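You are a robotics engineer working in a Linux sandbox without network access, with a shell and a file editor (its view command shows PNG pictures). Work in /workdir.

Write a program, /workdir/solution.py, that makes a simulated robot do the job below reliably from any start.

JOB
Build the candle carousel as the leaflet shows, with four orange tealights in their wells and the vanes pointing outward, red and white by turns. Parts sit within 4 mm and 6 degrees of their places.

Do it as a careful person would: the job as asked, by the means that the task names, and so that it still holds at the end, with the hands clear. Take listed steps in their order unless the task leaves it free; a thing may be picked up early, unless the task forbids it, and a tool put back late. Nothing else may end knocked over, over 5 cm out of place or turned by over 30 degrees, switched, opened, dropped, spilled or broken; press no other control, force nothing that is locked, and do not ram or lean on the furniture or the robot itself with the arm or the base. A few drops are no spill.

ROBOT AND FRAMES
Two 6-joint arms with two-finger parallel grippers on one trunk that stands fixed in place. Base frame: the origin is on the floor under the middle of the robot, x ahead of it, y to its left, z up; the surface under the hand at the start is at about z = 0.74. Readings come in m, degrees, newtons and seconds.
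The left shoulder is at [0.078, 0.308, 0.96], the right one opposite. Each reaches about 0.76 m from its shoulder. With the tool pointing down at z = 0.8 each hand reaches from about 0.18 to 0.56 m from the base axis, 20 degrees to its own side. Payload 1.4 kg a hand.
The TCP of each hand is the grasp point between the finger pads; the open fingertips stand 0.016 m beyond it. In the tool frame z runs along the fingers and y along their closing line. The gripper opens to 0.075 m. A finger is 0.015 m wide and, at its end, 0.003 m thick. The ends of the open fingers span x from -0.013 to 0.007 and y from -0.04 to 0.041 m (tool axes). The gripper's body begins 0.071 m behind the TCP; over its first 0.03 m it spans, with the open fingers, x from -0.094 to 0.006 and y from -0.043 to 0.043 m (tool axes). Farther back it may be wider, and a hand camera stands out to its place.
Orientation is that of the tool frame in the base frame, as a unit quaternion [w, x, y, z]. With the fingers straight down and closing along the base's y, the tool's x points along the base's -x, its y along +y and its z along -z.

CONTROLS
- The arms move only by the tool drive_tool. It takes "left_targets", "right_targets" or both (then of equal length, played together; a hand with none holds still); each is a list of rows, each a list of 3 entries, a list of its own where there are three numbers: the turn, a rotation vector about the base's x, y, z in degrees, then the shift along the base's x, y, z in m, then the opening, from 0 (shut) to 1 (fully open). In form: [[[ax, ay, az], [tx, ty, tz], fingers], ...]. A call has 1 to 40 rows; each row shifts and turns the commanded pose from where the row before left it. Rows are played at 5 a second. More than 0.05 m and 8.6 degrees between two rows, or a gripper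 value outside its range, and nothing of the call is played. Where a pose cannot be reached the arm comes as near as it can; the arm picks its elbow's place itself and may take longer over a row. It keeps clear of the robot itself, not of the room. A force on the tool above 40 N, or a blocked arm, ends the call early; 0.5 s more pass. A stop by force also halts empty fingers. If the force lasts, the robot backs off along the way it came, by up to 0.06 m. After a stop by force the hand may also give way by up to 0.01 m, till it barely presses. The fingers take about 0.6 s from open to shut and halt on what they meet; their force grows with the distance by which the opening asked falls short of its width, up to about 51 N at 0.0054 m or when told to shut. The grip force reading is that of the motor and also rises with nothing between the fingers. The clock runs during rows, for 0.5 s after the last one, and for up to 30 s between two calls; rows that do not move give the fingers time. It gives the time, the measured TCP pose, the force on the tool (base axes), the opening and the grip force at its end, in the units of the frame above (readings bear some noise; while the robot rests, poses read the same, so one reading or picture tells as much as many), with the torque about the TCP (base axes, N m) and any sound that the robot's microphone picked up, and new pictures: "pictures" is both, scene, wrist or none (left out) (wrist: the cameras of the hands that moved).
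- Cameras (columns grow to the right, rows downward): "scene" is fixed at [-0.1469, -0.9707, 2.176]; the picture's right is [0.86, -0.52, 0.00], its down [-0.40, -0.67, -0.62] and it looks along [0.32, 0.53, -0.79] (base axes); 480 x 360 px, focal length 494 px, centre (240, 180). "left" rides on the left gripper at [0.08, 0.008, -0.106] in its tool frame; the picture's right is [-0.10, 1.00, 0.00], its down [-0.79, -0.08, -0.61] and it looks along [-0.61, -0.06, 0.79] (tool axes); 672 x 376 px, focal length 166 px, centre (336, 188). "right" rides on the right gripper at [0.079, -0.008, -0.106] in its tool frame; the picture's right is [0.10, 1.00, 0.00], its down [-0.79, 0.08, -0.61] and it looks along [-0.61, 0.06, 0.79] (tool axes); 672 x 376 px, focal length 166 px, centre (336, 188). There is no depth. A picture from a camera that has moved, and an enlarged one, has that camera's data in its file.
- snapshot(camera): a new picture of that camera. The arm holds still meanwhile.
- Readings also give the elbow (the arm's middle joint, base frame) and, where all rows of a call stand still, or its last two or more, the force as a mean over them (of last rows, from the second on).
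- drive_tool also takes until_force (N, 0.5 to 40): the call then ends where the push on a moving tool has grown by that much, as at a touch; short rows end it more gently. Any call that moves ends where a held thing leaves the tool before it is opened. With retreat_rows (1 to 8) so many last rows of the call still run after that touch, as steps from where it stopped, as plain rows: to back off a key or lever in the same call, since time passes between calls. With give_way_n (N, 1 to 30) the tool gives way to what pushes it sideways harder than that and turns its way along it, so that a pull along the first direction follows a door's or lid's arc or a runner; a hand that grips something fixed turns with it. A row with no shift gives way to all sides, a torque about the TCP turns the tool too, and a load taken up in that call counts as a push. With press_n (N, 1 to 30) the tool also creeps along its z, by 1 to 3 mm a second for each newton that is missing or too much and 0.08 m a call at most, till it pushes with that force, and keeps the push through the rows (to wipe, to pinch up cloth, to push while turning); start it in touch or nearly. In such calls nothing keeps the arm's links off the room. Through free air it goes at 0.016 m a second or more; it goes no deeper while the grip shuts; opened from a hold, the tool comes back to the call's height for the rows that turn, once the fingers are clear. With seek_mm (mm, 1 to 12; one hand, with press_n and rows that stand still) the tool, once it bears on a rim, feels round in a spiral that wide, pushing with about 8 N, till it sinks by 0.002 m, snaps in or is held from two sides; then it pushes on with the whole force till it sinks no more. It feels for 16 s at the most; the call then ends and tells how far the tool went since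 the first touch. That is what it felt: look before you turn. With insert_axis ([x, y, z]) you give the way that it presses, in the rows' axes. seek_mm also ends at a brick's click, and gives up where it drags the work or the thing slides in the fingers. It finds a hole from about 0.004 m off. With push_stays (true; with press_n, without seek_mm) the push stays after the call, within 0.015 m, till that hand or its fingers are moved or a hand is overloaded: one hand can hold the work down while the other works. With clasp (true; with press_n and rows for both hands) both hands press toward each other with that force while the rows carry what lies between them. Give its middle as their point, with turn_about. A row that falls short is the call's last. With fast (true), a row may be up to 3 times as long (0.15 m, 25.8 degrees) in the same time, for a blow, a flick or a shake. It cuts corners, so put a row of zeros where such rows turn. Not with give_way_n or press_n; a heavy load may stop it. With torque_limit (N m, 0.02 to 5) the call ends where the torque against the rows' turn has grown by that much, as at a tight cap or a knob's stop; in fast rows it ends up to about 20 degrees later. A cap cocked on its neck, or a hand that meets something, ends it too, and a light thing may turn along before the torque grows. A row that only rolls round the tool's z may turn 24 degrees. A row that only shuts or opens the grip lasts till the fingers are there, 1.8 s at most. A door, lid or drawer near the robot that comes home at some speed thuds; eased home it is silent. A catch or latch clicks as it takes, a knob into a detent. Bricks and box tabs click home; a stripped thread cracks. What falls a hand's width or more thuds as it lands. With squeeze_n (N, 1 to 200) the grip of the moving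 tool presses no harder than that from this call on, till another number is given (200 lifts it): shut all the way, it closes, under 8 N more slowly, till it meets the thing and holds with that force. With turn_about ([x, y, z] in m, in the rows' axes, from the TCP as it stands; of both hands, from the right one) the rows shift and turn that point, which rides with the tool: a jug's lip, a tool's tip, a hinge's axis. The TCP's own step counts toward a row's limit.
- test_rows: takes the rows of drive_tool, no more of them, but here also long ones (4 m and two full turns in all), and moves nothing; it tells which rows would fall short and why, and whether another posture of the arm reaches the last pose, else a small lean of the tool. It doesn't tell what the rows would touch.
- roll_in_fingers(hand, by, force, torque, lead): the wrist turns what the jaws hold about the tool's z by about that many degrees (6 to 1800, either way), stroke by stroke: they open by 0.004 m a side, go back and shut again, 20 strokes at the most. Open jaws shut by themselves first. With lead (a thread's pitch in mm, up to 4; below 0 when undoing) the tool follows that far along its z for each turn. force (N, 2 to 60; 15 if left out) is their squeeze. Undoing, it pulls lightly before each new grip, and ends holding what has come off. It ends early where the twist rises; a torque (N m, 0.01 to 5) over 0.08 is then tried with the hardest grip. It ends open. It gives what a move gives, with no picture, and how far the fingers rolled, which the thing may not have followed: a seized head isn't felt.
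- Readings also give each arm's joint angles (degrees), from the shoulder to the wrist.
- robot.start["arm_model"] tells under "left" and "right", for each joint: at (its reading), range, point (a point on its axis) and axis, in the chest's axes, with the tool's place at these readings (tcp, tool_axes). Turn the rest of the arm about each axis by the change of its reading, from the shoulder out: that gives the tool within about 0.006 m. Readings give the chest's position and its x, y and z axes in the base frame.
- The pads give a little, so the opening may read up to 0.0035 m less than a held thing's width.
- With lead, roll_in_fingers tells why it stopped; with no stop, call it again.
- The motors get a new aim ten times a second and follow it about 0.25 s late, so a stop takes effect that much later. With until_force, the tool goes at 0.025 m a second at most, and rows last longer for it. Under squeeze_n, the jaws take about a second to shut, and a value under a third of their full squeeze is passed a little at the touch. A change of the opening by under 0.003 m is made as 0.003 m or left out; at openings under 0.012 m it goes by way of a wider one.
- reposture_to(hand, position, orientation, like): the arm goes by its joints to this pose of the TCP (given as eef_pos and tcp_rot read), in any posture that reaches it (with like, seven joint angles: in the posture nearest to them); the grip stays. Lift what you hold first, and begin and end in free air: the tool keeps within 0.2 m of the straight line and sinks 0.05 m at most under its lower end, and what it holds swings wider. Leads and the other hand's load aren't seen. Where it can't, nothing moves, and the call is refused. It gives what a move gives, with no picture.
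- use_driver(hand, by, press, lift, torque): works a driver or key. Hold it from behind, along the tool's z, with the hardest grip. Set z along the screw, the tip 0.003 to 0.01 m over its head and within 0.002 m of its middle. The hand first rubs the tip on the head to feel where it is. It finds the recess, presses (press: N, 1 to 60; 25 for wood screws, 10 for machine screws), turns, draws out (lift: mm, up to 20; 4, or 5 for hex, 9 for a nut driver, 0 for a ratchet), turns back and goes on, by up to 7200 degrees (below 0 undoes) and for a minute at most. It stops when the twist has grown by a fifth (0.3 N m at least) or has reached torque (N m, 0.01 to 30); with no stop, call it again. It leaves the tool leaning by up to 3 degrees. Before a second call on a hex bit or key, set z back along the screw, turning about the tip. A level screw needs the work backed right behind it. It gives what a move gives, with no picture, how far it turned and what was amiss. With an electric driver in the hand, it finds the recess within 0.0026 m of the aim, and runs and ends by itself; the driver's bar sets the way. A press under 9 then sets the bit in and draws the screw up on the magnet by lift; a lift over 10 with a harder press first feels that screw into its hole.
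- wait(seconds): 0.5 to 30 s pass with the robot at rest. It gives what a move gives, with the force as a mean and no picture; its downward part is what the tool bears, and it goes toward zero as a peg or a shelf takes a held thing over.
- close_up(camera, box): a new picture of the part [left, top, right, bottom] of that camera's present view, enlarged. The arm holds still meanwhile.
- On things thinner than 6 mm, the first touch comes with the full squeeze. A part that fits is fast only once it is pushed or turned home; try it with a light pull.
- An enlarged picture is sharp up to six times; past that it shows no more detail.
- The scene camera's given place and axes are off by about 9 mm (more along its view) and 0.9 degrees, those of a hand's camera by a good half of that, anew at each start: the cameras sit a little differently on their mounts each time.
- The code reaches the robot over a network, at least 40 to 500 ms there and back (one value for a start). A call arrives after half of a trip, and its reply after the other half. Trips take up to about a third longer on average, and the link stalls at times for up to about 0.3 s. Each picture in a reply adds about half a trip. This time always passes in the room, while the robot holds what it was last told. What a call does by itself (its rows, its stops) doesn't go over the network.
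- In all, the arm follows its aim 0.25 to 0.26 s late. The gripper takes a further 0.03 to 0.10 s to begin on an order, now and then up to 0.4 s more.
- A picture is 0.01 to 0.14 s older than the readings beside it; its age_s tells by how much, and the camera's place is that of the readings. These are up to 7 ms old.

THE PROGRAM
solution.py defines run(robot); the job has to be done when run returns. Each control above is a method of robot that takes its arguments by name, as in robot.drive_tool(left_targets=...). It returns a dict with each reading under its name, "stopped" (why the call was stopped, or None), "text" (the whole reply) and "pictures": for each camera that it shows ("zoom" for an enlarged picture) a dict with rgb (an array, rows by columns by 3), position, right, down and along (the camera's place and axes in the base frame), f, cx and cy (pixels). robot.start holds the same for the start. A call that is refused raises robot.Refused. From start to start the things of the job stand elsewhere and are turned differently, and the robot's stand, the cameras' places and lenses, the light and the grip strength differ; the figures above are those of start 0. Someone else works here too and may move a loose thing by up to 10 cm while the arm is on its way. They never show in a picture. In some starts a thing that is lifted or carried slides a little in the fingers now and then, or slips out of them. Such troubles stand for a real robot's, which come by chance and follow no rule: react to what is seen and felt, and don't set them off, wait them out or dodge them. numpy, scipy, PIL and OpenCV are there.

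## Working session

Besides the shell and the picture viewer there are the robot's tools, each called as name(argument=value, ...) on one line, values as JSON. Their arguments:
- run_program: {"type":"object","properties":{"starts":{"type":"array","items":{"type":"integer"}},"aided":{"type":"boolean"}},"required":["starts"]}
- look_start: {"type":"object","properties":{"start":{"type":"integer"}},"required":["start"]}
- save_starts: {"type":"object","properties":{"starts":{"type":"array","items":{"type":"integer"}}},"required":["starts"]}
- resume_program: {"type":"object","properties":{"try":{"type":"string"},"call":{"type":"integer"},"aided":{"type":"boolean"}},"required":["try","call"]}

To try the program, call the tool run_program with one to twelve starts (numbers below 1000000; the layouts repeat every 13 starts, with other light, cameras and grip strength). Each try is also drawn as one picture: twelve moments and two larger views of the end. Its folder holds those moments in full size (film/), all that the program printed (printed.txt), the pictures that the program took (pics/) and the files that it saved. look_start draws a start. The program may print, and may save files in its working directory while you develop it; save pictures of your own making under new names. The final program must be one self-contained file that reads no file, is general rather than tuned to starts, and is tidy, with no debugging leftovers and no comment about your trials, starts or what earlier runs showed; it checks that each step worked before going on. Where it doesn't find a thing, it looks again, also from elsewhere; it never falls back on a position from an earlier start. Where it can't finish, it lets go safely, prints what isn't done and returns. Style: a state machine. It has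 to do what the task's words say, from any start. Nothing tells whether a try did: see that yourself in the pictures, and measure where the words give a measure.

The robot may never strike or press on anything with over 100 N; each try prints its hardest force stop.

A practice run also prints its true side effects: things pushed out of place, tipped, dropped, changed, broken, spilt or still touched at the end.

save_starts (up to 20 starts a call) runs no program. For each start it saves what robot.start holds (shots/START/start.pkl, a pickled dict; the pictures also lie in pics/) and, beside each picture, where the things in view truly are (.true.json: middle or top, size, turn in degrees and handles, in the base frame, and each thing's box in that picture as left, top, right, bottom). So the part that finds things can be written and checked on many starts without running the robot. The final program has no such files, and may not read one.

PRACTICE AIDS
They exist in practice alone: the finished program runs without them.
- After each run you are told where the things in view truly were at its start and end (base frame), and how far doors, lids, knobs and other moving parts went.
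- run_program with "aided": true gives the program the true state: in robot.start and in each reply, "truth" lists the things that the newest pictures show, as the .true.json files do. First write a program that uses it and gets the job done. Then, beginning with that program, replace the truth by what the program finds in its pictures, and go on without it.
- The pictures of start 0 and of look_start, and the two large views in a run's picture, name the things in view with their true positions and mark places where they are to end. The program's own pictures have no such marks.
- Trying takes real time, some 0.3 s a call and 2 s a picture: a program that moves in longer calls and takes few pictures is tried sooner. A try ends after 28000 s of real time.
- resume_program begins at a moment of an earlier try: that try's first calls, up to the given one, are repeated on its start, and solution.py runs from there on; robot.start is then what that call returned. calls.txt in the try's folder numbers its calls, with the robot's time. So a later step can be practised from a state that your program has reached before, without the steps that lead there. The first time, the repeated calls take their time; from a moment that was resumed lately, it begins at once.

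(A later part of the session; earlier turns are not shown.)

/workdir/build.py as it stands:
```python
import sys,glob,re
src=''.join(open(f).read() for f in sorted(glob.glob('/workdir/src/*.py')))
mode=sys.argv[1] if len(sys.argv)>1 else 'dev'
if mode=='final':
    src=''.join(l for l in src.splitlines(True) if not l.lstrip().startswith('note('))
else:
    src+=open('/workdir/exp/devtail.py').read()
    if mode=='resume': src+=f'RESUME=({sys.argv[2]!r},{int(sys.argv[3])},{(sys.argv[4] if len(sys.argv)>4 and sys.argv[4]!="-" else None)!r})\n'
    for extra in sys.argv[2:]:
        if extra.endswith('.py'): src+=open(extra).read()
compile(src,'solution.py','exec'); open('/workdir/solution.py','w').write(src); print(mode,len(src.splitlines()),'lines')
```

```bash
cd /workdir; wc -l src/*.py exp/devtail.py build.py rp.py; cat src/a_geom.py src/b_shapes.py
```

```text
   185 src/a_geom.py
   156 src/b_shapes.py
   238 src/c_sight.py
    68 src/d_grips.py
   149 src/d_parts.py
   105 src/e_belief.py
   226 src/f_arm.py
   188 src/g_scene.py
   335 src/h_plan.py
   234 src/i_skills.py
   152 src/j_job.py
    97 exp/devtail.py
    11 build.py
    66 rp.py
  2210 total
"""Builds the candle carousel with two arms, guided by the hand cameras."""
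import functools
import heapq
import itertools
import math

import cv2
import numpy as np
from scipy import ndimage
from scipy.linalg import block_diag
from scipy.spatial import ConvexHull
from scipy.spatial.transform import Rotation

# ---------------------------------------------------------------- geometry

EX, EY, EZ = np.eye(3)
RAD = math.pi / 180
RANDOM = np.random.default_rng(0)


def unit(v):
    v = np.asarray(v, float)
    return v / (np.linalg.norm(v, axis=-1, keepdims=True) + 1e-12)


def cross(a, b):
    return np.array([a[1] * b[2] - a[2] * b[1], a[2] * b[0] - a[0] * b[2], a[0] * b[1] - a[1] * b[0]])


def skew(v):
    return np.array([[0, -v[2], v[1]], [v[2], 0, -v[0]], [-v[1], v[0], 0]], float)


def rot(v):
    """Rotation matrix of a rotation vector (radians)."""
    return cv2.Rodrigues(np.asarray(v, float).reshape(3, 1))[0]


def rotvec(R):
    w = np.array([R[2, 1] - R[1, 2], R[0, 2] - R[2, 0], R[1, 0] - R[0, 1]]) / 2
    s, c = math.sqrt(w @ w), (R[0, 0] + R[1, 1] + R[2, 2] - 1) / 2
    if c < -0.9:
        return Rotation.from_matrix(R).as_rotvec()
    return w if s < 1e-9 else w * (math.atan2(s, c) / s)


def pose(R=None, p=(0, 0, 0)):
    T = np.eye(4)
    if R is not None:
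        T[:3, :3] = R
    T[:3, 3] = p
    return T


def inv(T):
    return pose(T[:3, :3].T, -T[:3, :3].T @ T[:3, 3])


def apply(T, P):
    return np.asarray(P) @ T[:3, :3].T + T[:3, 3]


def shifted(T, d):
    T = np.array(T)
    T[..., :3, 3] += d
    return T


def backed(T, distance):
    """A tool's pose, drawn back along its fingers."""
    return shifted(T, -distance * T[..., :3, 2])


def poses(R, p):
    T = np.tile(np.eye(4), (len(R), 1, 1))
    T[:, :3, :3], T[:, :3, 3] = R, p
    return T


def nudged(T, x):
    """T shifted by x[:3] and turned about its own origin by x[3:], both in the outer frame."""
    return pose(rot(x[3:6]) @ T[:3, :3], T[:3, 3] + x[:3])


def gap(A, B):
    """The step that nudges A onto B."""
    return np.r_[B[:3, 3] - A[:3, 3], rotvec(B[:3, :3] @ A[:3, :3].T)]


def carry(arm):
    """How a nudge of a frame moves a point at the end of that arm."""
    M = np.eye(6)
    M[:3, 3:] = -skew(arm)
    return M


def turn_about(point, v):
    R = rot(v)
    return pose(R, point - R @ point)


def angle(a, b):
    return math.atan2(np.linalg.norm(cross(a, b)), np.dot(a, b))


def swing(a, b):
    """Smallest rotation vector that takes direction a to direction b."""
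    return unit(cross(a, b)) * angle(a, b)


def frame(z, x):
    """Rotation with the given z axis and an x axis as near to x as it can be."""
    z = unit(z)
    y = cross(z, x)
    y = unit(y if np.linalg.norm(y) > 1e-6 else cross(z, [0.3, 0.8, 0.5]))
    return np.column_stack([cross(y, z), y, z])


def heading(a):
    return np.array([math.cos(a), math.sin(a), 0.0])


def wrap(a, period=2 * math.pi):
    return (a + period / 2) % period - period / 2


def from_reading(p, q):
    return pose(Rotation.from_quat([q[1], q[2], q[3], q[0]]).as_matrix(), p)


class Chain:
    """Kinematics of one arm, from the robot's own description of it."""

    JOINTS = [0, 1, 3, 4, 5, 6]

    def __init__(self, model, chest):
        M, self.points, self.axes = np.eye(4), [], []
        for j in self.JOINTS:
            p, a = np.array(model['point'][j]), unit(model['axis'][j])
            self.points.append(apply(chest @ M, p))
            self.axes.append(unit((chest @ M)[:3, :3] @ a))
            M = M @ turn_about(p, -model['at'][j] * RAD * a)
        axes = np.array(model['tool_axes']).T
        self.tool = chest @ M @ pose(frame(axes[:, 2], axes[:, 0]), model['tcp'])
        self.low, self.high = np.array(model['range'])[self.JOINTS].T * RAD
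        self.skews = [(skew(a), skew(a) @ skew(a)) for a in self.axes]

    def links(self, q):
        """The tool's pose, and each joint's point and axis."""
        R, t, P, A = np.eye(3), np.zeros(3), np.empty((6, 3)), np.empty((6, 3))
        for j, (K, K2) in enumerate(self.skews):
            P[j], A[j] = R @ self.points[j] + t, R @ self.axes[j]
            R = R + R @ (math.sin(q[j]) * K + (1 - math.cos(q[j])) * K2)
            t = P[j] - R @ self.points[j]
        return pose(R, t) @ self.tool, P, A

    def forward(self, q):
        return self.links(q)[0]

    def jacobian(self, q):
        T, P, A = self.links(q)
        return T, np.vstack([np.cross(A, T[:3, 3] - P).T, A.T])

    def inverse(self, T):
        """The joint angles (elbow up) for one pose or an array of them; not a number where out of reach."""
        root, shoulder, elbow, wrist, _, roll = self.points
        hand, x, y, z = self.axes[0][2], T[..., :3, 0], T[..., :3, 1], T[..., :3, 2]
        centre = (T @ inv(self.tool) @ [roll[0], root[1], roll[2], 1])[..., :3] - root
        turn = np.arctan2(centre[..., 1], centre[..., 0])
        c, s = np.cos(turn), np.sin(turn)

        def ahead(v):
            return v[..., 0] * c + v[..., 1] * s

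        pitch, link = np.arctan2(ahead(z), z[..., 2]), roll[2] - wrist[2]
        r = ahead(centre) - (shoulder[0] - root[0]) - link * np.sin(pitch)
        h = centre[..., 2] - (shoulder[2] - root[2]) - link * np.cos(pitch)
        upper, fore = elbow[2] - shoulder[2], np.linalg.norm(wrist - elbow)
        fold = (r * r + h * h - upper ** 2 - fore ** 2) / (2 * upper * fore)
        bend = np.arccos(np.where(np.abs(fold) < 1, fold, np.nan))
        lift = np.arctan2(r, h) - np.arctan2(fore * np.sin(bend), upper + fore * fold)
        bend = bend - math.atan2(wrist[0] - elbow[0], wrist[2] - elbow[2])
        aside = np.arccos(np.clip((z[..., 1] * c - z[..., 0] * s) * hand, -1, 1))
        spin = np.arctan2(*[ahead(v) * np.cos(pitch) - v[..., 2] * np.sin(pitch) for v in (y, x)])
        return np.stack([turn * hand, lift, bend, wrap(pitch - lift - bend), aside, -hand * spin], -1)


# ---------------------------------------------------------------- shapes

MM = 0.001

# How a colour falls when an edge is crossed from the inside; 'any' takes every step.
TONES = {'any': (0, 0, 0), 'red': (0.9, -1.2, 0), 'yellow': (0, 1.1, -1.5), 'green': (-1.5, 1.4, 0),
         'warm': (1.0, 0, -1.1), 'dark': (-0.33, -0.33, -0.33)}
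TONE_WAYS = np.array(list(TONES.values()))


class Shape:
    """A body as convex pieces (for hiding and bumping) and sampled edges (for fitting), drawn in mm.
    step is the spacing of the samples, fray how far the outline may seem to lie inside or outside the true one."""

    def __init__(self, step=1.5, fray=0.06):
        self.fray = fray * MM
        self.step, self.hulls, self.cones, self.rows, self.pieces, self.skin = step, [], [], [], [], []

    def line(self, a, b, n1, n2, out, tone):
        """A straight edge between the faces with normals n1 and n2."""
        a, b = np.array(a, float), np.array(b, float)
        for s in self.spread(np.linalg.norm(b - a)):
            self.rows.append(np.r_[(a + s * (b - a)) * MM, unit(b - a), n1, n2, out, list(TONES).index(tone)])

    def spread(self, length):
        n = int(length / self.step + 0.3)
        return (np.arange(n) + 0.8) / (n + 0.6)

    def circle(self, centre, r, n1=(0, 1), n2=(0, 1), out=1, tone='any'):
        """A level circle; the normals of its faces are given as (outward, upward)."""
        n = max(12, int(2 * math.pi * r / self.step))
        for e in map(heading, (np.arange(n) + 0.5) * 2 * math.pi / n):
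            f1, f2 = unit(n1[0] * e + n1[1] * EZ), unit(n2[0] * e + n2[1] * EZ)
            away = out * e if n1 == n2 else f1 + f2
            self.rows.append(np.r_[(centre + r * e) * MM, cross(EZ, e), f1, f2, away, list(TONES).index(tone)])

    def socket(self, centre, way, half=4.28):
        """The mouth of a square hole in a level face."""
        corners = [centre + half * (a * way + b * cross(EZ, way)) for a, b in ((-1, -1), (1, -1), (1, 1), (-1, 1))]
        for a, b in zip(corners, corners[1:] + corners[:1]):
            self.line(a, b, EZ, EZ, a + b - 2 * np.array(centre), 'dark')

    def solid(self, corners, ridges=()):
        """A convex piece; points along its ridges stand for it when it is tested against another."""
        corners = np.array(corners, float) * MM
        planes = ConvexHull(corners).equations
        self.hulls.append(planes[np.unique(np.round(planes, 5) + 0.0, axis=0, return_index=True)[1]])
        self.pieces.append(corners)
        for i, j in ridges:
            n = int(np.linalg.norm(corners[i] - corners[j]) / (3 * self.step * MM)) + 2
            self.skin.append(np.linspace(corners[i], corners[j], n))

    def prism(self, lower, upper, tone='any', keep=None):
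        """The body between two matching convex polygons; keep(a, b) tells which edges show in pictures."""
        lower, upper = np.array(lower, float), np.array(upper, float)
        middle, n = np.vstack([lower, upper]).mean(0), len(lower)
        rings = [(k + i, k + (i + 1) % n) for k in (0, n) for i in range(n)]
        self.solid(np.vstack([lower, upper]), rings + [(i, n + i) for i in range(n)])

        def face(a, b, c):
            v = unit(cross(b - a, c - a))
            return v if v @ (a - middle) > 0 else -v

        sides = [face(lower[i], lower[(i + 1) % n], upper[i]) for i in range(n)]
        for i in range(n):
            edges = [(lower[i], upper[i], sides[i - 1])]
            edges += [(ring[i], ring[(i + 1) % n], face(*ring[:3])) for ring in (lower, upper)]
            for a, b, other in edges:
                if tone and (keep is None or keep(a, b)):
                    self.line(a, b, other, sides[i], other + sides[i], tone)

    def box(self, low, high, tone='any', keep=None):
        ring = [(low[0], low[1]), (high[0], low[1]), (high[0], high[1]), (low[0], high[1])]
        self.prism([(*c, low[2]) for c in ring], [(*c, high[2]) for c in ring], tone, keep)

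    def turned(self, profile, tone='any', rims=True):
        """A body of revolution about z; profile lists (radius, height) from the bottom up."""
        points = [(0.0, profile[0][1])] + list(profile) + [(0.0, profile[-1][1])]
        normals = [tuple(unit([z1 - z0, r0 - r1])) for (r0, z0), (r1, z1) in zip(points, points[1:])]
        for (r, z), n1, n2 in zip(profile, normals, normals[1:]):
            if rims and n1[0] * n2[1] - n1[1] * n2[0] > 0:
                self.circle(z * EZ, r, n1, n2, tone=tone)
        for (r0, z0), (r1, z1) in zip(profile, profile[1:]):
            if z1 > z0:
                n = 8 if max(r0, r1) < 9 else 20
                around = np.array([heading(a) for a in np.arange(n) * 2 * math.pi / n])
                self.solid(np.vstack([around * r0 + z0 * EZ, around * r1 + z1 * EZ]), [(i, n + i) for i in range(n)])
                self.cones.append((r0 * MM, z0 * MM, r1 * MM, z1 * MM, self.spread(z1 - z0), list(TONES).index(tone)))

    def done(self):
        self.rows = np.array(self.rows).reshape(-1, 16)
        self.planes, self.starts = np.vstack(self.hulls), np.cumsum([0] + [len(h) for h in self.hulls[:-1]])
        self.corners = np.vstack(self.pieces)
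        self.skin = np.unique(np.round(np.vstack(self.skin), 5), axis=0)
        self.low, self.high = self.corners.min(0), self.corners.max(0)
        self.middle = (self.low + self.high) / 2
        self.radius = np.linalg.norm(self.corners - self.middle, axis=1).max()
        return self

    def hides(self, P, eye, skin=-5e-5):
        """Which points lie behind or inside the shape (grown by skin); a piece round the eye hides nothing."""
        rays = eye - P
        s = np.clip(((self.middle - P) * rays).sum(1) / (rays * rays).sum(1), 0, 1)
        hidden = np.linalg.norm(P + s[:, None] * rays - self.middle, axis=1) < self.radius + skin
        if hidden.any():
            a = P[hidden] @ self.planes[:, :3].T + self.planes[:, 3] - skin
            b = self.planes[:, :3] @ eye + self.planes[:, 3] - skin
            t = a / (a - b + 1e-15)
            enter = np.maximum.reduceat(np.where(a > 0, np.where(b > 0, 2, t), 0), self.starts, axis=1)
            leave = np.minimum.reduceat(np.where((a <= 0) & (b > 0), t, 1), self.starts, axis=1)
            hidden[hidden] = ((enter < leave) & (np.maximum.reduceat(b, self.starts) > 0)).any(1)
        return hidden

    def distance(self, P, enough, radii=0.0):
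        """About how far the nearest of some balls is from the shape, if less than enough; below zero inside."""
        radii = np.broadcast_to(radii, len(P))
        near = np.maximum(self.low - P, P - self.high).max(1) < enough + radii
        if not near.any():
            return enough
        heights = np.maximum.reduceat(P[near] @ self.planes[:, :3].T + self.planes[:, 3], self.starts, axis=1)
        return min(enough, (heights.min(1) - radii[near]).min())

    def edges(self, eye):
        """All edge samples: points, tangents, outward ways, tones, 'faces the eye', 'is outline'."""
        rows = [self.rows]
        for r0, z0, r1, z1, s, tone in self.cones:
            slope = (r1 - r0) / (z1 - z0)
            c = (r0 + slope * (eye[2] - z0)) / (math.hypot(eye[0], eye[1]) + 1e-9)
            for side in (1, -1):
                e = heading(math.atan2(eye[1], eye[0]) + side * math.acos(max(-1, min(1, c))))
                a, b = e * r0 + z0 * EZ, e * r1 + z1 * EZ
                look = unit(eye - a) * (abs(c) < 0.97)
                rest = np.concatenate([unit(b - a), look, -look, e - slope * EZ, [tone]])
                rows.append(np.hstack([a + s[:, None] * (b - a), np.tile(rest, (len(s), 1))]))
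        rows = np.vstack(rows)
        P = rows[:, :3]
        look = unit(eye - P)
        f1, f2 = (look * rows[:, 6:9]).sum(1), (look * rows[:, 9:12]).sum(1)
        flat = (rows[:, 6:9] == rows[:, 9:12]).all(1)
        return P, rows[:, 3:6], rows[:, 12:15], rows[:, 15].astype(int), np.maximum(f1, f2) > 0.03, (f1 * f2 < 0) | flat


def clearance(a, A, b, B, enough):
    """About how far the shapes a at A and b at B are apart, if less than enough."""
    if np.linalg.norm(apply(A, a.middle) - apply(B, b.middle)) > a.radius + b.radius + enough:
        return enough
    M = inv(B) @ A
    return a.distance(apply(inv(M), b.skin), b.distance(apply(M, a.skin), enough))


def block(low, high, step=10):
    s = Shape(step)
    s.box(low, high, None)
    return s.done()
```

```bash
cd /workdir; cat src/c_sight.py
```

```text
# ---------------------------------------------------------------- pictures

def ramp(x, a, b):
    return np.clip((x - a) / (b - a), 0, 1)


def doubt(shift, turn):
    """Covariance of a pose that is known to within shift (mm) and turn (degrees), per axis."""
    return np.diag(np.r_[np.ones(3) * shift * MM, np.ones(3) * turn * RAD] ** 2)


class Lens:
    """A pinhole camera at the pose C."""

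    def __init__(self, C, f, size, centre=None):
        self.C, self.f, self.size = C, f, np.array(size)
        self.centre = (self.size / 2 if centre is None else np.array(centre)) - 0.5

    @property
    def eye(self):
        return self.C[:3, 3]

    def project(self, P):
        """Pixels and depths of points."""
        X = (P - self.eye) @ self.C[:3, :3]
        return X[..., :2] / np.maximum(X[..., 2:], 1e-3) * self.f + self.centre, X[..., 2]

    def rays(self, uv):
        xy = (np.asarray(uv, float) - self.centre) / self.f
        return unit(np.concatenate([xy, np.ones(xy.shape[:-1] + (1,))], -1) @ self.C[:3, :3].T)

    def on_level(self, uv, z):
        """Where the pixels' rays meet the level plane at height z."""
        d = self.rays(uv)
        return self.eye + d * ((z - self.eye[2]) / np.minimum(d[..., 2:], -1e-3))

    def inside(self, uv, margin=0):
        return ((uv >= margin) & (uv <= self.size - 1 - margin)).all(-1)

    def silhouette(self, pieces, T):
        mask = np.zeros(self.size[::-1], np.uint8)
        for corners in pieces:
            uv, depth = self.project(apply(T, corners))
            if depth.min() > 0.004:
                cv2.fillConvexPoly(mask, cv2.convexHull((np.clip(uv, -2e4, 2e4) * 8).astype(np.int32)), 1, shift=3)
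        return mask

    def edge_points(self, shape, T, blockers=()):
        """The shape's edge samples that this picture shows, and their outward normals in it."""
        eye = apply(inv(T), self.eye)
        P, along, out, tone, facing, outline = shape.edges(eye)
        X = apply(T, P)
        uv, depth = self.project(X)
        index = np.flatnonzero(facing & (depth > 0.02) & self.inside(uv, 3))
        index = index[~shape.hides(P[index], eye)]
        for other, B in blockers:
            B = inv(B)
            index = index[~other.hides(apply(B, X[index]), apply(B, self.eye), 0.6 * MM)]
        t = self.project(apply(T, P[index] + 1e-4 * along[index]))[0] - uv[index]
        broadside = np.linalg.norm(t, axis=1) * depth[index] / self.f > 2e-5
        index, t = index[broadside], unit(t[broadside])
        n = np.column_stack([t[:, 1], -t[:, 0]])
        away = self.project(apply(T, P[index] + 1e-4 * out[index]))[0] - uv[index]
        n *= np.where((n * away).sum(1) < 0, -1, 1)[:, None]
        return index, P[index], uv[index], n, tone[index], outline[index]

    def towards(self, point, pixel, half):
        """A small camera at the same place that looks at point, where a pixel is that wide."""
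        return Lens(pose(frame(point - self.eye, self.C[:3, 0]), self.eye),
                    np.linalg.norm(point - self.eye) / pixel, (2 * half + 1, 2 * half + 1))


class View(Lens):
    """One picture; cast is its camera's colour cast, as red over green and green over blue."""

    UNSEEN = 0.3
    TABLE_TINT = np.array([-0.06, 0.06])

    def __init__(self, picture, C, cast=(0, 0)):
        super().__init__(C, picture['f'], picture['rgb'].shape[1::-1], (picture['cx'], picture['cy']))
        self.rgb = cv2.GaussianBlur(picture['rgb'].astype(np.float32), (0, 0), 0.7)
        self.cast, self.maps = cast, {}

    def chroma(self):
        r, g, b = np.moveaxis(np.log(cv2.GaussianBlur(self.rgb, (0, 0), 0.8) + 8), 2, 0)
        return r - g - float(self.cast[0]), g - b - float(self.cast[1]), np.exp(np.maximum(r, g)) - 8

    def table_cast(self, P):
        """The colour cast, taken from a grid of points most of which lie on the pale table top."""
        rg, gb, light = (self.sample(x, self.project(P)[0], 0) for x in self.chroma())
        tints, tint = np.stack([rg, gb], -1)[(light > 100) & (light < 245)], self.TABLE_TINT
        for window in (0.25, 0.12, 0.06):
            near = tints[np.abs(tints - tint).max(1) < window]
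            tint = np.median(near, axis=0) if len(near) else tint
        return self.cast + tint - self.TABLE_TINT

    def chance(self, colour):
        """For each pixel, how well it has the colour."""
        if not self.maps:
            rg, gb, light = self.chroma()
            grey = ramp(np.abs(gb - 0.05), 0.16, 0.11) * ramp(rg, 0.17, 0.11)
            warm = ramp(rg + gb, 0.24, 0.36) * ramp(rg - gb, 0.35, 0.2)
            self.maps = {'red': ramp(rg - gb, 0.2, 0.4) * ramp(rg, 0.3, 0.45),
                         'green': ramp(rg, -0.17, -0.28),
                         'wood': warm * ramp(gb, 0.75, 0.6) * ramp(light, 30, 50),
                         'wax': warm * ramp(light, 150, 195) * ramp(rg, 0.03, 0.08),
                         'brass': ramp(gb, 0.5, 0.7),
                         'white': np.maximum(grey * ramp(rg, -0.04, -0.01) * ramp(light, 100, 135),
                                             ramp(self.rgb[..., 0], 238, 250) * ramp(self.rgb[..., 2], 205, 220)),
                         'black': ramp(light, 120, 95) * ramp(np.abs(rg) + np.abs(gb), 0.35, 0.25)}
        return self.maps[colour]

    def sample(self, image, uv, outside=None):
        uv = np.asarray(uv, np.float32)
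        border = cv2.BORDER_REPLICATE if outside is None else cv2.BORDER_CONSTANT
        return cv2.remap(image, uv[..., 0], uv[..., 1], cv2.INTER_LINEAR, borderMode=border, borderValue=outside or 0)

    def field(self, colour, P, masks):
        """The colour's chance at a grid of points; undecided where the picture doesn't show them."""
        chance = self.chance(colour).copy()
        for pieces, T in masks:
            chance[self.silhouette(pieces, T) > 0] = self.UNSEEN
        uv = self.project(P)[0]
        rows, columns = np.array(uv.shape[:2]) // 2
        stride = np.linalg.norm(uv[rows, columns] - uv[rows, columns - 1])
        return self.sample(cv2.GaussianBlur(chance, (0, 0), np.clip(0.4 * stride, 0.3, 6)), uv, self.UNSEEN)

    def find_edges(self, uv, n, tone, reach):
        """Along each normal: offsets and strengths of the three clearest colour steps."""
        pitch = max(0.5, reach / 16)
        s = np.arange(-reach - 2 * pitch, reach + 2.5 * pitch, pitch)
        line = uv[:, None] + s[:, None] * n[:, None]
        side = np.column_stack([n[:, 1], -n[:, 0]])[:, None] * 1.3
        profile = sum(self.sample(self.rgb, line + k * side) for k in (-1, 0, 1)) / 3
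        drop = (profile[:, :-2] - profile[:, 2:]) / (0.4 * profile[:, 1:-1].mean(2, keepdims=True) + 30)
        drop /= min(2 * pitch, 2.0)
        grey = drop.mean(2)
        plain = np.sqrt(grey ** 2 + 1.5 * ((drop - grey[..., None]) ** 2).sum(2))
        score = np.where((tone == 0)[:, None], plain, np.einsum('nsc,nc->ns', drop, TONE_WAYS[tone]))
        a, b, c = score[:, :-2], score[:, 1:-1], score[:, 2:]
        peak = np.where((b > a) & (b >= c) & (b > 0.015), b, 0)
        offset = s[2:-2] + pitch * np.clip(0.5 * (c - a) / (2 * b - a - c + 1e-9), -0.5, 0.5)
        best = np.argsort(-peak, axis=1)[:, :3]
        return np.take_along_axis(offset, best, 1), np.take_along_axis(peak, best, 1)


class Fit:
    """A shape moved from the pose T (with that covariance) until its edges lie on those of a picture."""

    def __init__(self, view, shape, T, covariance, blockers=()):
        self.view, self.T, self.covariance = view, T, covariance
        self.support, self.shown = 0.0, 0.0
        middle = apply(T, shape.middle)
        self.range = np.linalg.norm(middle - view.eye)
        scale = view.f / self.range
        across = np.eye(3) - np.outer(*[unit(middle - view.eye)] * 2)
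        slack = math.sqrt(np.trace(across @ covariance[:3, :3]) / 2 + np.trace(covariance[3:, 3:]) * shape.radius ** 2 / 4)
        finest = max(2.5, 0.5 * MM * scale)
        reach = np.clip(2.5 * slack * scale, 1.5 * finest, 40)
        prior = np.zeros((7, 7))
        prior[:6, :6], prior[6, 6] = np.linalg.inv(covariance), (0.3 + shape.fray * scale) ** -2
        grow = 0.0
        for reach in np.geomspace(reach, finest, int(math.log(reach / finest) / 0.6) + 2):
            _, P, uv, n, tone, outline = view.edge_points(shape, self.T, blockers)
            if outline.sum() < 10:
                return
            offset, strength = view.find_edges(uv, n, tone, reach)
            target = (uv * n).sum(1)[:, None] + offset
            trust = strength ** 2 / (strength + 0.08) / (strength[:, :1] + 1e-6) * np.where(outline, 1.0, 0.5)[:, None]
            density = min(1.0, 120 / len(P), shape.step * MM * scale / 3)
            for spread in np.maximum(reach * np.array([0.7, 0.5, 0.35, 0.25]), 0.6):
                X = apply(self.T, P)
                uv, depth = view.project(X)
                miss = target - ((uv * n).sum(1) + grow * outline)[:, None]
                share = trust / (1 + (miss / spread) ** 2) ** 2
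                share *= share / (share.sum(1, keepdims=True) + 1e-9) * density / max(spread, 0.8) ** 2
                g = np.column_stack([n * view.f, -((uv - view.centre) * n).sum(1)]) / depth[:, None] @ view.C[:3, :3].T
                J = np.column_stack([g, np.cross(X - self.T[:3, 3], g), outline])
                info, pull = (J.T * share.sum(1)) @ J, J.T @ (share * miss).sum(1)
                step = np.linalg.solve(info + prior, pull + prior @ np.r_[gap(self.T, T), -grow])
                self.T, grow = nudged(self.T, step), grow + step[6]
        met = ((np.abs(miss) < 0.48 * finest) & (strength > 0.025)).any(1) & outline
        self.support = met.sum() / outline.sum()
        self.shown = outline.sum() * shape.step * MM / (2 * math.pi * shape.radius)
        self.weigh(info, pull - info @ step, prior[6, 6], grow, shape)

    def weigh(self, info, pull, stiffness, grow, shape):
        """Sums the picture up as: rows @ (the step from T to the true pose) = values, within noise."""
        lean = info[:6, 6] / (info[6, 6] + stiffness)
        info, pull = info[:6, :6] - np.outer(lean, info[6, :6]), pull[:6] - lean * (pull[6] - stiffness * grow)
        gains, ways = np.linalg.eigh(info)
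        root = np.sqrt(np.maximum(gains, 1e-3))
        self.rows = root[:, None] * ways.T
        self.values = ways.T @ pull / root * (gains > 1)
        lever = carry(self.T[:3, 3] - apply(self.T, shape.middle))
        flaw = doubt(0.08, 0.1 + 0.1 * MM / shape.radius / RAD)
        flaw[:3, :3] += np.outer(*[(self.T[:3, 3] - self.view.eye) * 0.002] * 2)
        self.noise = np.eye(6) + self.rows @ lever @ flaw @ lever.T @ self.rows.T
        gain = self.covariance @ self.rows.T @ np.linalg.inv(self.rows @ self.covariance @ self.rows.T + self.noise)
        self.covariance = self.covariance - gain @ self.rows @ self.covariance


class Match:
    """Compares silhouettes of a kind of thing with its colour round one point of a picture."""

    def __init__(self, view, kind, point, masks, play=0.0):
        self.kind = kind
        half, self.play = int(1.3 * kind.span / kind.pixel) + 4, int(play * kind.span / kind.pixel)
        self.lens = view.towards(point, kind.pixel, half)
        self.wide = view.towards(point, kind.pixel, half + self.play)
        grid = np.stack(np.meshgrid(*map(np.arange, self.wide.size)), -1)
        self.field = view.field(kind.colour, view.eye + 0.3 * self.wide.rays(grid), masks)

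    def best(self, T):
        """The best likeness of the silhouette at T within the play, and the pixel where it is found."""
        mask = self.lens.silhouette(self.kind.patch, T)
        band = cv2.dilate(mask, np.ones((5, 5), np.uint8)) - mask
        kernel = (mask / (mask.sum() + 1) - band / (band.sum() + 1)).astype(np.float32)
        _, likeness, _, at = cv2.minMaxLoc(cv2.matchTemplate(self.field, kernel, cv2.TM_CCORR))
        return likeness, self.lens.centre + at

    def guesses(self, floor, count):
        """The likeliest poses in which the thing may lie on a floor of that height."""
        found, kind = [], self.kind
        for R, rise in kind.lies:
            likeness, uv = self.best(pose(R, self.lens.on_level(self.lens.centre, floor + rise) - R @ kind.heart))
            found.append((likeness, pose(R, self.wide.on_level(uv, floor + rise) - R @ kind.heart)))
        chosen = []
        for likeness, T in sorted(found, key=lambda f: -f[0])[:12 * count]:
            if likeness > 0.25 and all(kind.turn_between(T, other) > 28 * RAD for other in chosen):
                chosen.append(T)
        return chosen[:count]


def likeness(view, kind, T, masks):
    return Match(view, kind, apply(T, kind.heart), masks).best(T)[0]
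```

```bash
cd /workdir; cat src/d_grips.py src/d_parts.py src/e_belief.py
```

```text
# ---------------------------------------------------------------- ways to hold the parts

class Grip:
    """The tool's pose in the frame of a part that it holds, across a width; good tells if it will do for fitting."""

    def __init__(self, G, width, cost=0.0, good=True):
        self.G, self.width, self.cost, self.good = G, width, cost, good

    def turned(self, spin):
        grip = Grip(pose(rot(EZ * spin)) @ self.G, self.width, self.cost, self.good)
        grip.source = self.source
        return grip

    @property
    def wide(self):
        """The opening with which the fingers come."""
        return min(OPEN, self.width + 0.014)

    @property
    def loose(self):
        """The opening with which they go."""
        return min(OPEN, self.width + 0.009)


def grips_at(shape, point, closing, way, width, bite, pitches, cost=0.0, good=True):
    """Grips on a point that lies bite (mm) deep between the pads, pitched about the closing line from way."""
    found = []
    for sense, pitch in itertools.product((1, -1), pitches):
        R = frame(way, sense * cross(closing, way)) @ rot(-EY * pitch * RAD)
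        G = pose(R, np.array(point) * MM - R @ (-0.0005, 0, FINGERTIP - bite * MM))
        if min(clearance(jaws_shape(round(width + 1.5)), G, shape, np.eye(4), 0.01), clearance(PALM, G, shape, np.eye(4), 0.01) - 0.006) > 0:
            found.append(Grip(G, width * MM, cost + (wrap(pitch - 25, 360) / 60) ** 2 * good, good and -10 <= pitch <= 65))
            found[-1].source = found[-1]
    return found


def round_grips(kind, *bands):
    """Grips across a round part; a band gives height, width, bite and cost."""
    pitches = sorted({*range(-20, 66, 10), *range(-165, 181, 15)} - {-15, 15, 45})
    grips = [g for h, width, bite, cost in bands for g in grips_at(kind.shape, (0, 0, h), EY, -EZ, width, bite, pitches, cost)]
    return [g for g in grips if g.G[1, 1] > 0]


def vane_grips():
    shape, blade = RED_VANE.shape, rot(BLADE_PITCH * EX)
    grips = []
    for x, z, bite, cost in ((11, 7, 4, 0), (16, 7, 4, 0.1), (3, 7, 4, 0.2), (13, 9, 3, 0.4)):
        grips += grips_at(shape, (x, 0, z), EY, -EZ, 8, bite, range(-165, 181, 15), cost)
    for way in (EY, -EY):
        grips += grips_at(shape, (15, 0, 6.25), EZ, way, 12.5, 3.5, range(-45, 46, 15), 0.5, False)
        grips += grips_at(shape, (0, 0, -6), EX, way, 8, 3, range(-60, 61, 20), 1.0, False)
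        grips += grips_at(shape, blade @ (64, -8 * way[1], 0) + BLADE_AXIS * EZ, blade[:, 2], blade @ way, 2.2, 7,
                          range(-40, 41, 20), 0.4, False)
    return grips + grips_at(shape, (72, 0, BLADE_AXIS), blade[:, 2], -EX, 2.2, 7, range(-40, 41, 20), 0.3, False)


@functools.lru_cache(maxsize=None)
def grips_of(kind):
    if kind in VANES:
        return vane_grips() if kind is RED_VANE else grips_of(RED_VANE)
    return round_grips(kind, *{
        TEALIGHT: [(11.5, 38, 3, 0), (13, 38, 2.5, 0.4)],
        SPINDLE: [(55, 6, 9, 0), (75, 6, 9, 0), (95, 6, 9, 0.2), (120, 6, 9, 0.6)],
        TREE: [(51, 30, 3, 0.1), (35, 40, 3, 0.1), (18, 50, 6, 0), (66.5, 20, 3, 0.6)],
        HUB: [(-12, 59.8, 7, 0), (-7, 59.8, 5, 0.2)],
        FINIAL: [(13, 16, 6, 0), (19, 16, 5, 0.3)]}[kind])


# ---------------------------------------------------------------- the things of the job

TABLE = 0.74
WELLS = [np.array([a, b, 0]) * 50.26 for a in (1, -1) for b in (1, -1)]
SOCKETS = [k * math.pi / 3 for k in range(6)]
SOCKET_RADIUS = 21.6
BLADE_AXIS, BLADE_PITCH = 6.25, 30 * RAD


def square(half, z):
    return [(-half, -half, z), (half, -half, z), (half, half, z), (-half, half, z)]


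def base_shape():
    s = Shape(3)
    s.box((-82, -82, -26), (82, 82, 0), keep=lambda a, b: max(a[2], b[2]) == 0)
    for centre, outer, inner, tone in [(np.zeros(3), 31.97, 28.19, 'red')] + [(w, 24.67, 21.56, 'yellow') for w in WELLS]:
        s.circle(centre, outer, tone=tone)
        s.circle(centre, inner, out=-1, tone=tone)
    return s.done()


def board_shape(*racks):
    s = Shape(4)
    s.box((-130, -110, -9), (130, 110, 0), keep=lambda a, b: min(a[2], b[2]) == 0)
    for x0, x1, y0, y1, height in racks:
        s.box((x0, y0, 0), (x1, y1, height))
    return s.done()


def leaflet_shape():
    s = Shape(5)
    lean = np.array([math.sin(31 * RAD), 0, math.cos(31 * RAD)])
    ends = [[(0, y, 0), (200, y, 0), 300 * lean + y * EY] for y in (-210, 210)]
    s.prism(*ends, keep=lambda a, b: a[0] == b[0] == 0)
    for y in (-210, 210):
        s.line(y * EY, 100 * lean + y * EY, cross(lean, EY), cross(lean, EY), y * EY, 'any')
    return s.done()


def tealight_shape():
    s = Shape(fray=0.3)
    s.turned([(19, 0), (19, 14.7)], rims=False)
    s.cones.clear()
    s.circle(14.8 * EZ, 18.6, tone='warm')
    return s.done()


def spindle_shape(x=(1.5, 3, 3, 147, 1)):
    s = Shape()
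    s.turned([(x[0], 0), (x[1], x[2]), (x[1], x[3]), (x[4], 150)], 'yellow', rims=False)
    s.circle(150 * EZ, x[4], (1, 0.5), (0, 1), tone='any')
    s.circle(np.zeros(3), x[0], (0, -1), (1, -0.5), tone='any')
    return s.done()


def tree_shape():
    s = Shape()
    s.turned([(12, 0), (12, 12), (25, 12), (25, 22), (20, 28), (20, 38), (15, 44), (15, 54), (10, 60), (10, 70), (5, 76)])
    return s.done()


def hub_shape():
    s = Shape()
    s.turned([(29.9, -30), (29.9, -1), (28.9, 0)])
    for a in SOCKETS:
        s.socket(SOCKET_RADIUS * heading(a), heading(a))
    return s.done()


def finial_shape(x=(8, 25, 1, 41)):
    s = Shape()
    s.turned([(1.5, -10), (3, -8.5), (3, 0), (x[0], 0), (x[0], x[1]), (x[2], x[3])], 'yellow', rims=False)
    s.circle(np.zeros(3), x[0], (0, -1), (1, 0), tone='yellow')
    return s.done()


def vane_shape():
    s = Shape()
    s.box((-4, -4, 0), (28.7, 4, 12.5))
    s.prism(square(4, -12), square(4, 0))
    s.prism(square(2.5, -13.5), square(4, -12))
    rim = [(26, 9.1), (72, 22), (80, 18), (84, 8)]
    rim = [(x, -y) for x, y in rim] + rim[::-1]
    s.prism(*[[rot(BLADE_PITCH * EX) @ (x, y, z) + BLADE_AXIS * EZ for x, y in rim] for z in (-1.07, 1.07)])
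    return s.done()


def turns(yaws, rolls=(0,), pitches=(0,)):
    return [rot(y * RAD * EZ) @ rot(p * RAD * EY) @ rot(r * RAD * EX) for y in yaws for p in pitches for r in rolls]


class Kind:
    """What a sort of thing looks like and how it may lie. patch is the part of it that has its colour."""

    def __init__(self, name, shape, colour, blob, lies, pixel=2.0, patch=None, folds=0, mark=0.75):
        self.name, self.shape, self.colour, self.pixel, self.folds = name, shape, colour, pixel * MM, folds
        self.patch = patch or shape.pieces
        points = np.vstack(self.patch)
        self.heart = (points.min(0) + points.max(0)) / 2
        self.span = np.linalg.norm(points - self.heart, axis=1).max()
        self.blob, self.mark = blob * MM, mark
        self.squeeze, self.play = 12 if colour == 'wax' else 25, doubt(1.5, 2)
        self.lies = [(R, -((shape.corners - self.heart) @ R[2]).min()) for R in lies]

    def turn_between(self, A, B):
        """By how much two poses differ in their turn, leaving out what looks the same (folds: 0 is round)."""
        return np.linalg.norm(gap(self.nearest(A, B), B)[3:])

    def nearest(self, T, other):
        """Of the poses that look the same as T, the one that is turned most like the other."""
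        M = T[:3, :3].T @ other[:3, :3]
        spin = math.atan2(M[1, 0] - M[0, 1], M[0, 0] + M[1, 1])
        return T @ pose(rot(EZ * (spin - (wrap(spin, 2 * math.pi / self.folds) if self.folds else 0))))


def disc(r, z):
    return [np.array([r * heading(a) + z * EZ for a in np.arange(20) * math.pi / 10]) * MM]


def leaning(*leans):
    return turns([0]) + turns(range(0, 360, 15), pitches=leans)


BOARD_TOP = [np.array(square(1, 0)) * (0.13, 0.11, 1)]
LEAFLET_FOOT = [np.array([(x, y, 1.66 * x) for x in (0, 0.015) for y in (-0.21, 0.21)])]
VANE_LIES = turns(range(0, 360, 12), range(0, 360, 30), (-14, 0, 14))

BASE = Kind('base', base_shape(), 'wood', 55, turns(range(0, 90, 5)), 5, folds=4, mark=0.65)
VANE_BOARD = Kind('vane board', board_shape((-93, 103, -24, -4, 15), (-93, 103, 88, 108, 15)), 'black', 80,
                  turns(range(-40, 41, 5)), 6, BOARD_TOP, 1, 0.57)
SPINDLE_BOARD = Kind('spindle board', board_shape((80.5, 109, -20.5, 101, 22)), 'black', 80,
                     turns(range(-40, 41, 5)), 6, BOARD_TOP, 1, 0.6)
LEAFLET = Kind('leaflet', leaflet_shape(), 'white', 40, turns(range(-21, 22, 3)), 5, LEAFLET_FOOT, 1, 0.45)
TEALIGHT = Kind('tealight', tealight_shape(), 'wax', 11, leaning(15, 30), 1.2, disc(18.4, 15))
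SPINDLE = Kind('spindle', spindle_shape(), 'brass', 4, turns([0]) + turns(range(0, 180, 4), pitches=(78, 90, 102)),
               1.8, mark=0.64)
TREE = Kind('tree', tree_shape(), 'green', 14, leaning(18, 40, 65, 88, 106), mark=0.68)
HUB = Kind('hub', hub_shape(), 'wood', 18, leaning(15, 30, 90), folds=6)
FINIAL = Kind('finial', finial_shape(), 'brass', 6, leaning(75, 90, 105), 1.2)
RED_VANE = Kind('red vane', vane_shape(), 'red', 10, VANE_LIES, folds=1)
WHITE_VANE = Kind('white vane', RED_VANE.shape, 'white', 10, VANE_LIES, folds=1)

BOARDS = (VANE_BOARD, SPINDLE_BOARD)
FLAT = (BASE, LEAFLET) + BOARDS
VANES = (RED_VANE, WHITE_VANE)
RACKED = {SPINDLE: pose(None, (0.0947, 0.076, 0.002)), FINIAL: pose(None, (0.0947, 0.006, 0.022))}


# ---------------------------------------------------------------- what is known, and how well

class Setback(Exception):
    """A step did not work out."""


class Belief:
    """One Kalman filter over the flaws of both arms and the poses of all things."""

    def __init__(self):
        self.P, self.members = np.zeros((0, 0)), []

    def enrol(self, member, covariance):
        n = len(self.P)
        self.P = block_diag(self.P, covariance)
        self.members.append(member)
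        return slice(n, len(self.P))

    def correct(self, H, values, noise):
        PH = self.P @ H.T
        gain = PH @ np.linalg.inv(H @ PH + noise)
        self.P = self.P - gain @ PH.T
        self.P = (self.P + self.P.T) / 2
        for member in self.members:
            member.absorb(gain[member.slot] @ values)

    def fade(self, slot, keep, covariance):
        """Keeps only that share of what is known of the slot, and adds new doubt."""
        self.P[slot] *= np.reshape(keep, (-1, 1))
        self.P[:, slot] *= keep
        self.P[slot, slot] += covariance


class Node:
    """A frame that rides on a parent frame, or stands in the room if it has none."""

    def __init__(self, belief, local, parent, covariance):
        self.belief, self.local, self.parent = belief, local, parent
        self.slot = belief.enrol(self, covariance)

    @property
    def T(self):
        return self.parent.T @ self.local if self.parent else self.local

    def absorb(self, step):
        self.local = nudged(self.local, step)

    def own_jacobian(self):
        return np.eye(6)

    def jacobian(self, point):
        """How the filter's state shifts this frame at a point of the room, and turns it."""
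        J = self.parent.jacobian(point) if self.parent else np.zeros((6, len(self.belief.P)))
        J[:, self.slot] += carry(point - self.T[:3, 3]) @ self.axes() @ self.own_jacobian()
        return J

    def axes(self):
        return np.kron(np.eye(2), self.parent.T[:3, :3] if self.parent else np.eye(3))

    def against(self, other):
        """The jacobian of this frame as seen from another."""
        point = self.T[:3, 3]
        return self.jacobian(point) - (other.jacobian(point) if other else 0)

    def attach(self, parent):
        """From now on the frame rides on that parent."""
        T, J, M = self.T, self.against(parent), np.eye(len(self.belief.P))
        self.parent, self.local = parent, inv(parent.T) @ T if parent else T
        M[self.slot] = self.axes().T @ J
        self.belief.P = M @ self.belief.P @ M.T

    def reset(self, local, parent, covariance):
        self.local, self.parent = local, parent
        self.belief.fade(self.slot, 0.0, covariance)

    def loosen(self, covariance):
        self.belief.fade(self.slot, 1.0, covariance)

    def rides_on(self, other):
        return self is other or bool(self.parent and self.parent.rides_on(other))


class Thing(Node):
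    """One thing of the job. seat is the name of its place once it has been put there."""

    def __init__(self, belief, kind):
        super().__init__(belief, np.eye(4), None, doubt(1, 1))
        self.kind, self.shape = kind, kind.shape
        self.known, self.seat = False, None

    @property
    def middle(self):
        return apply(self.T, self.shape.middle)

    @property
    def corners(self):
        return apply(self.T, self.shape.corners)

    def sight(self, point=None, radius=0.05):
        """Points that stand for the thing (near a point) when a view of it is planned, and the thing."""
        P = apply(self.T, np.vstack([self.shape.skin, self.shape.rows[::3, :3]]))
        P = P if point is None else P[np.linalg.norm(P - point, axis=1) < radius]
        return P[RANDOM.permutation(len(P))[:60]], self
```

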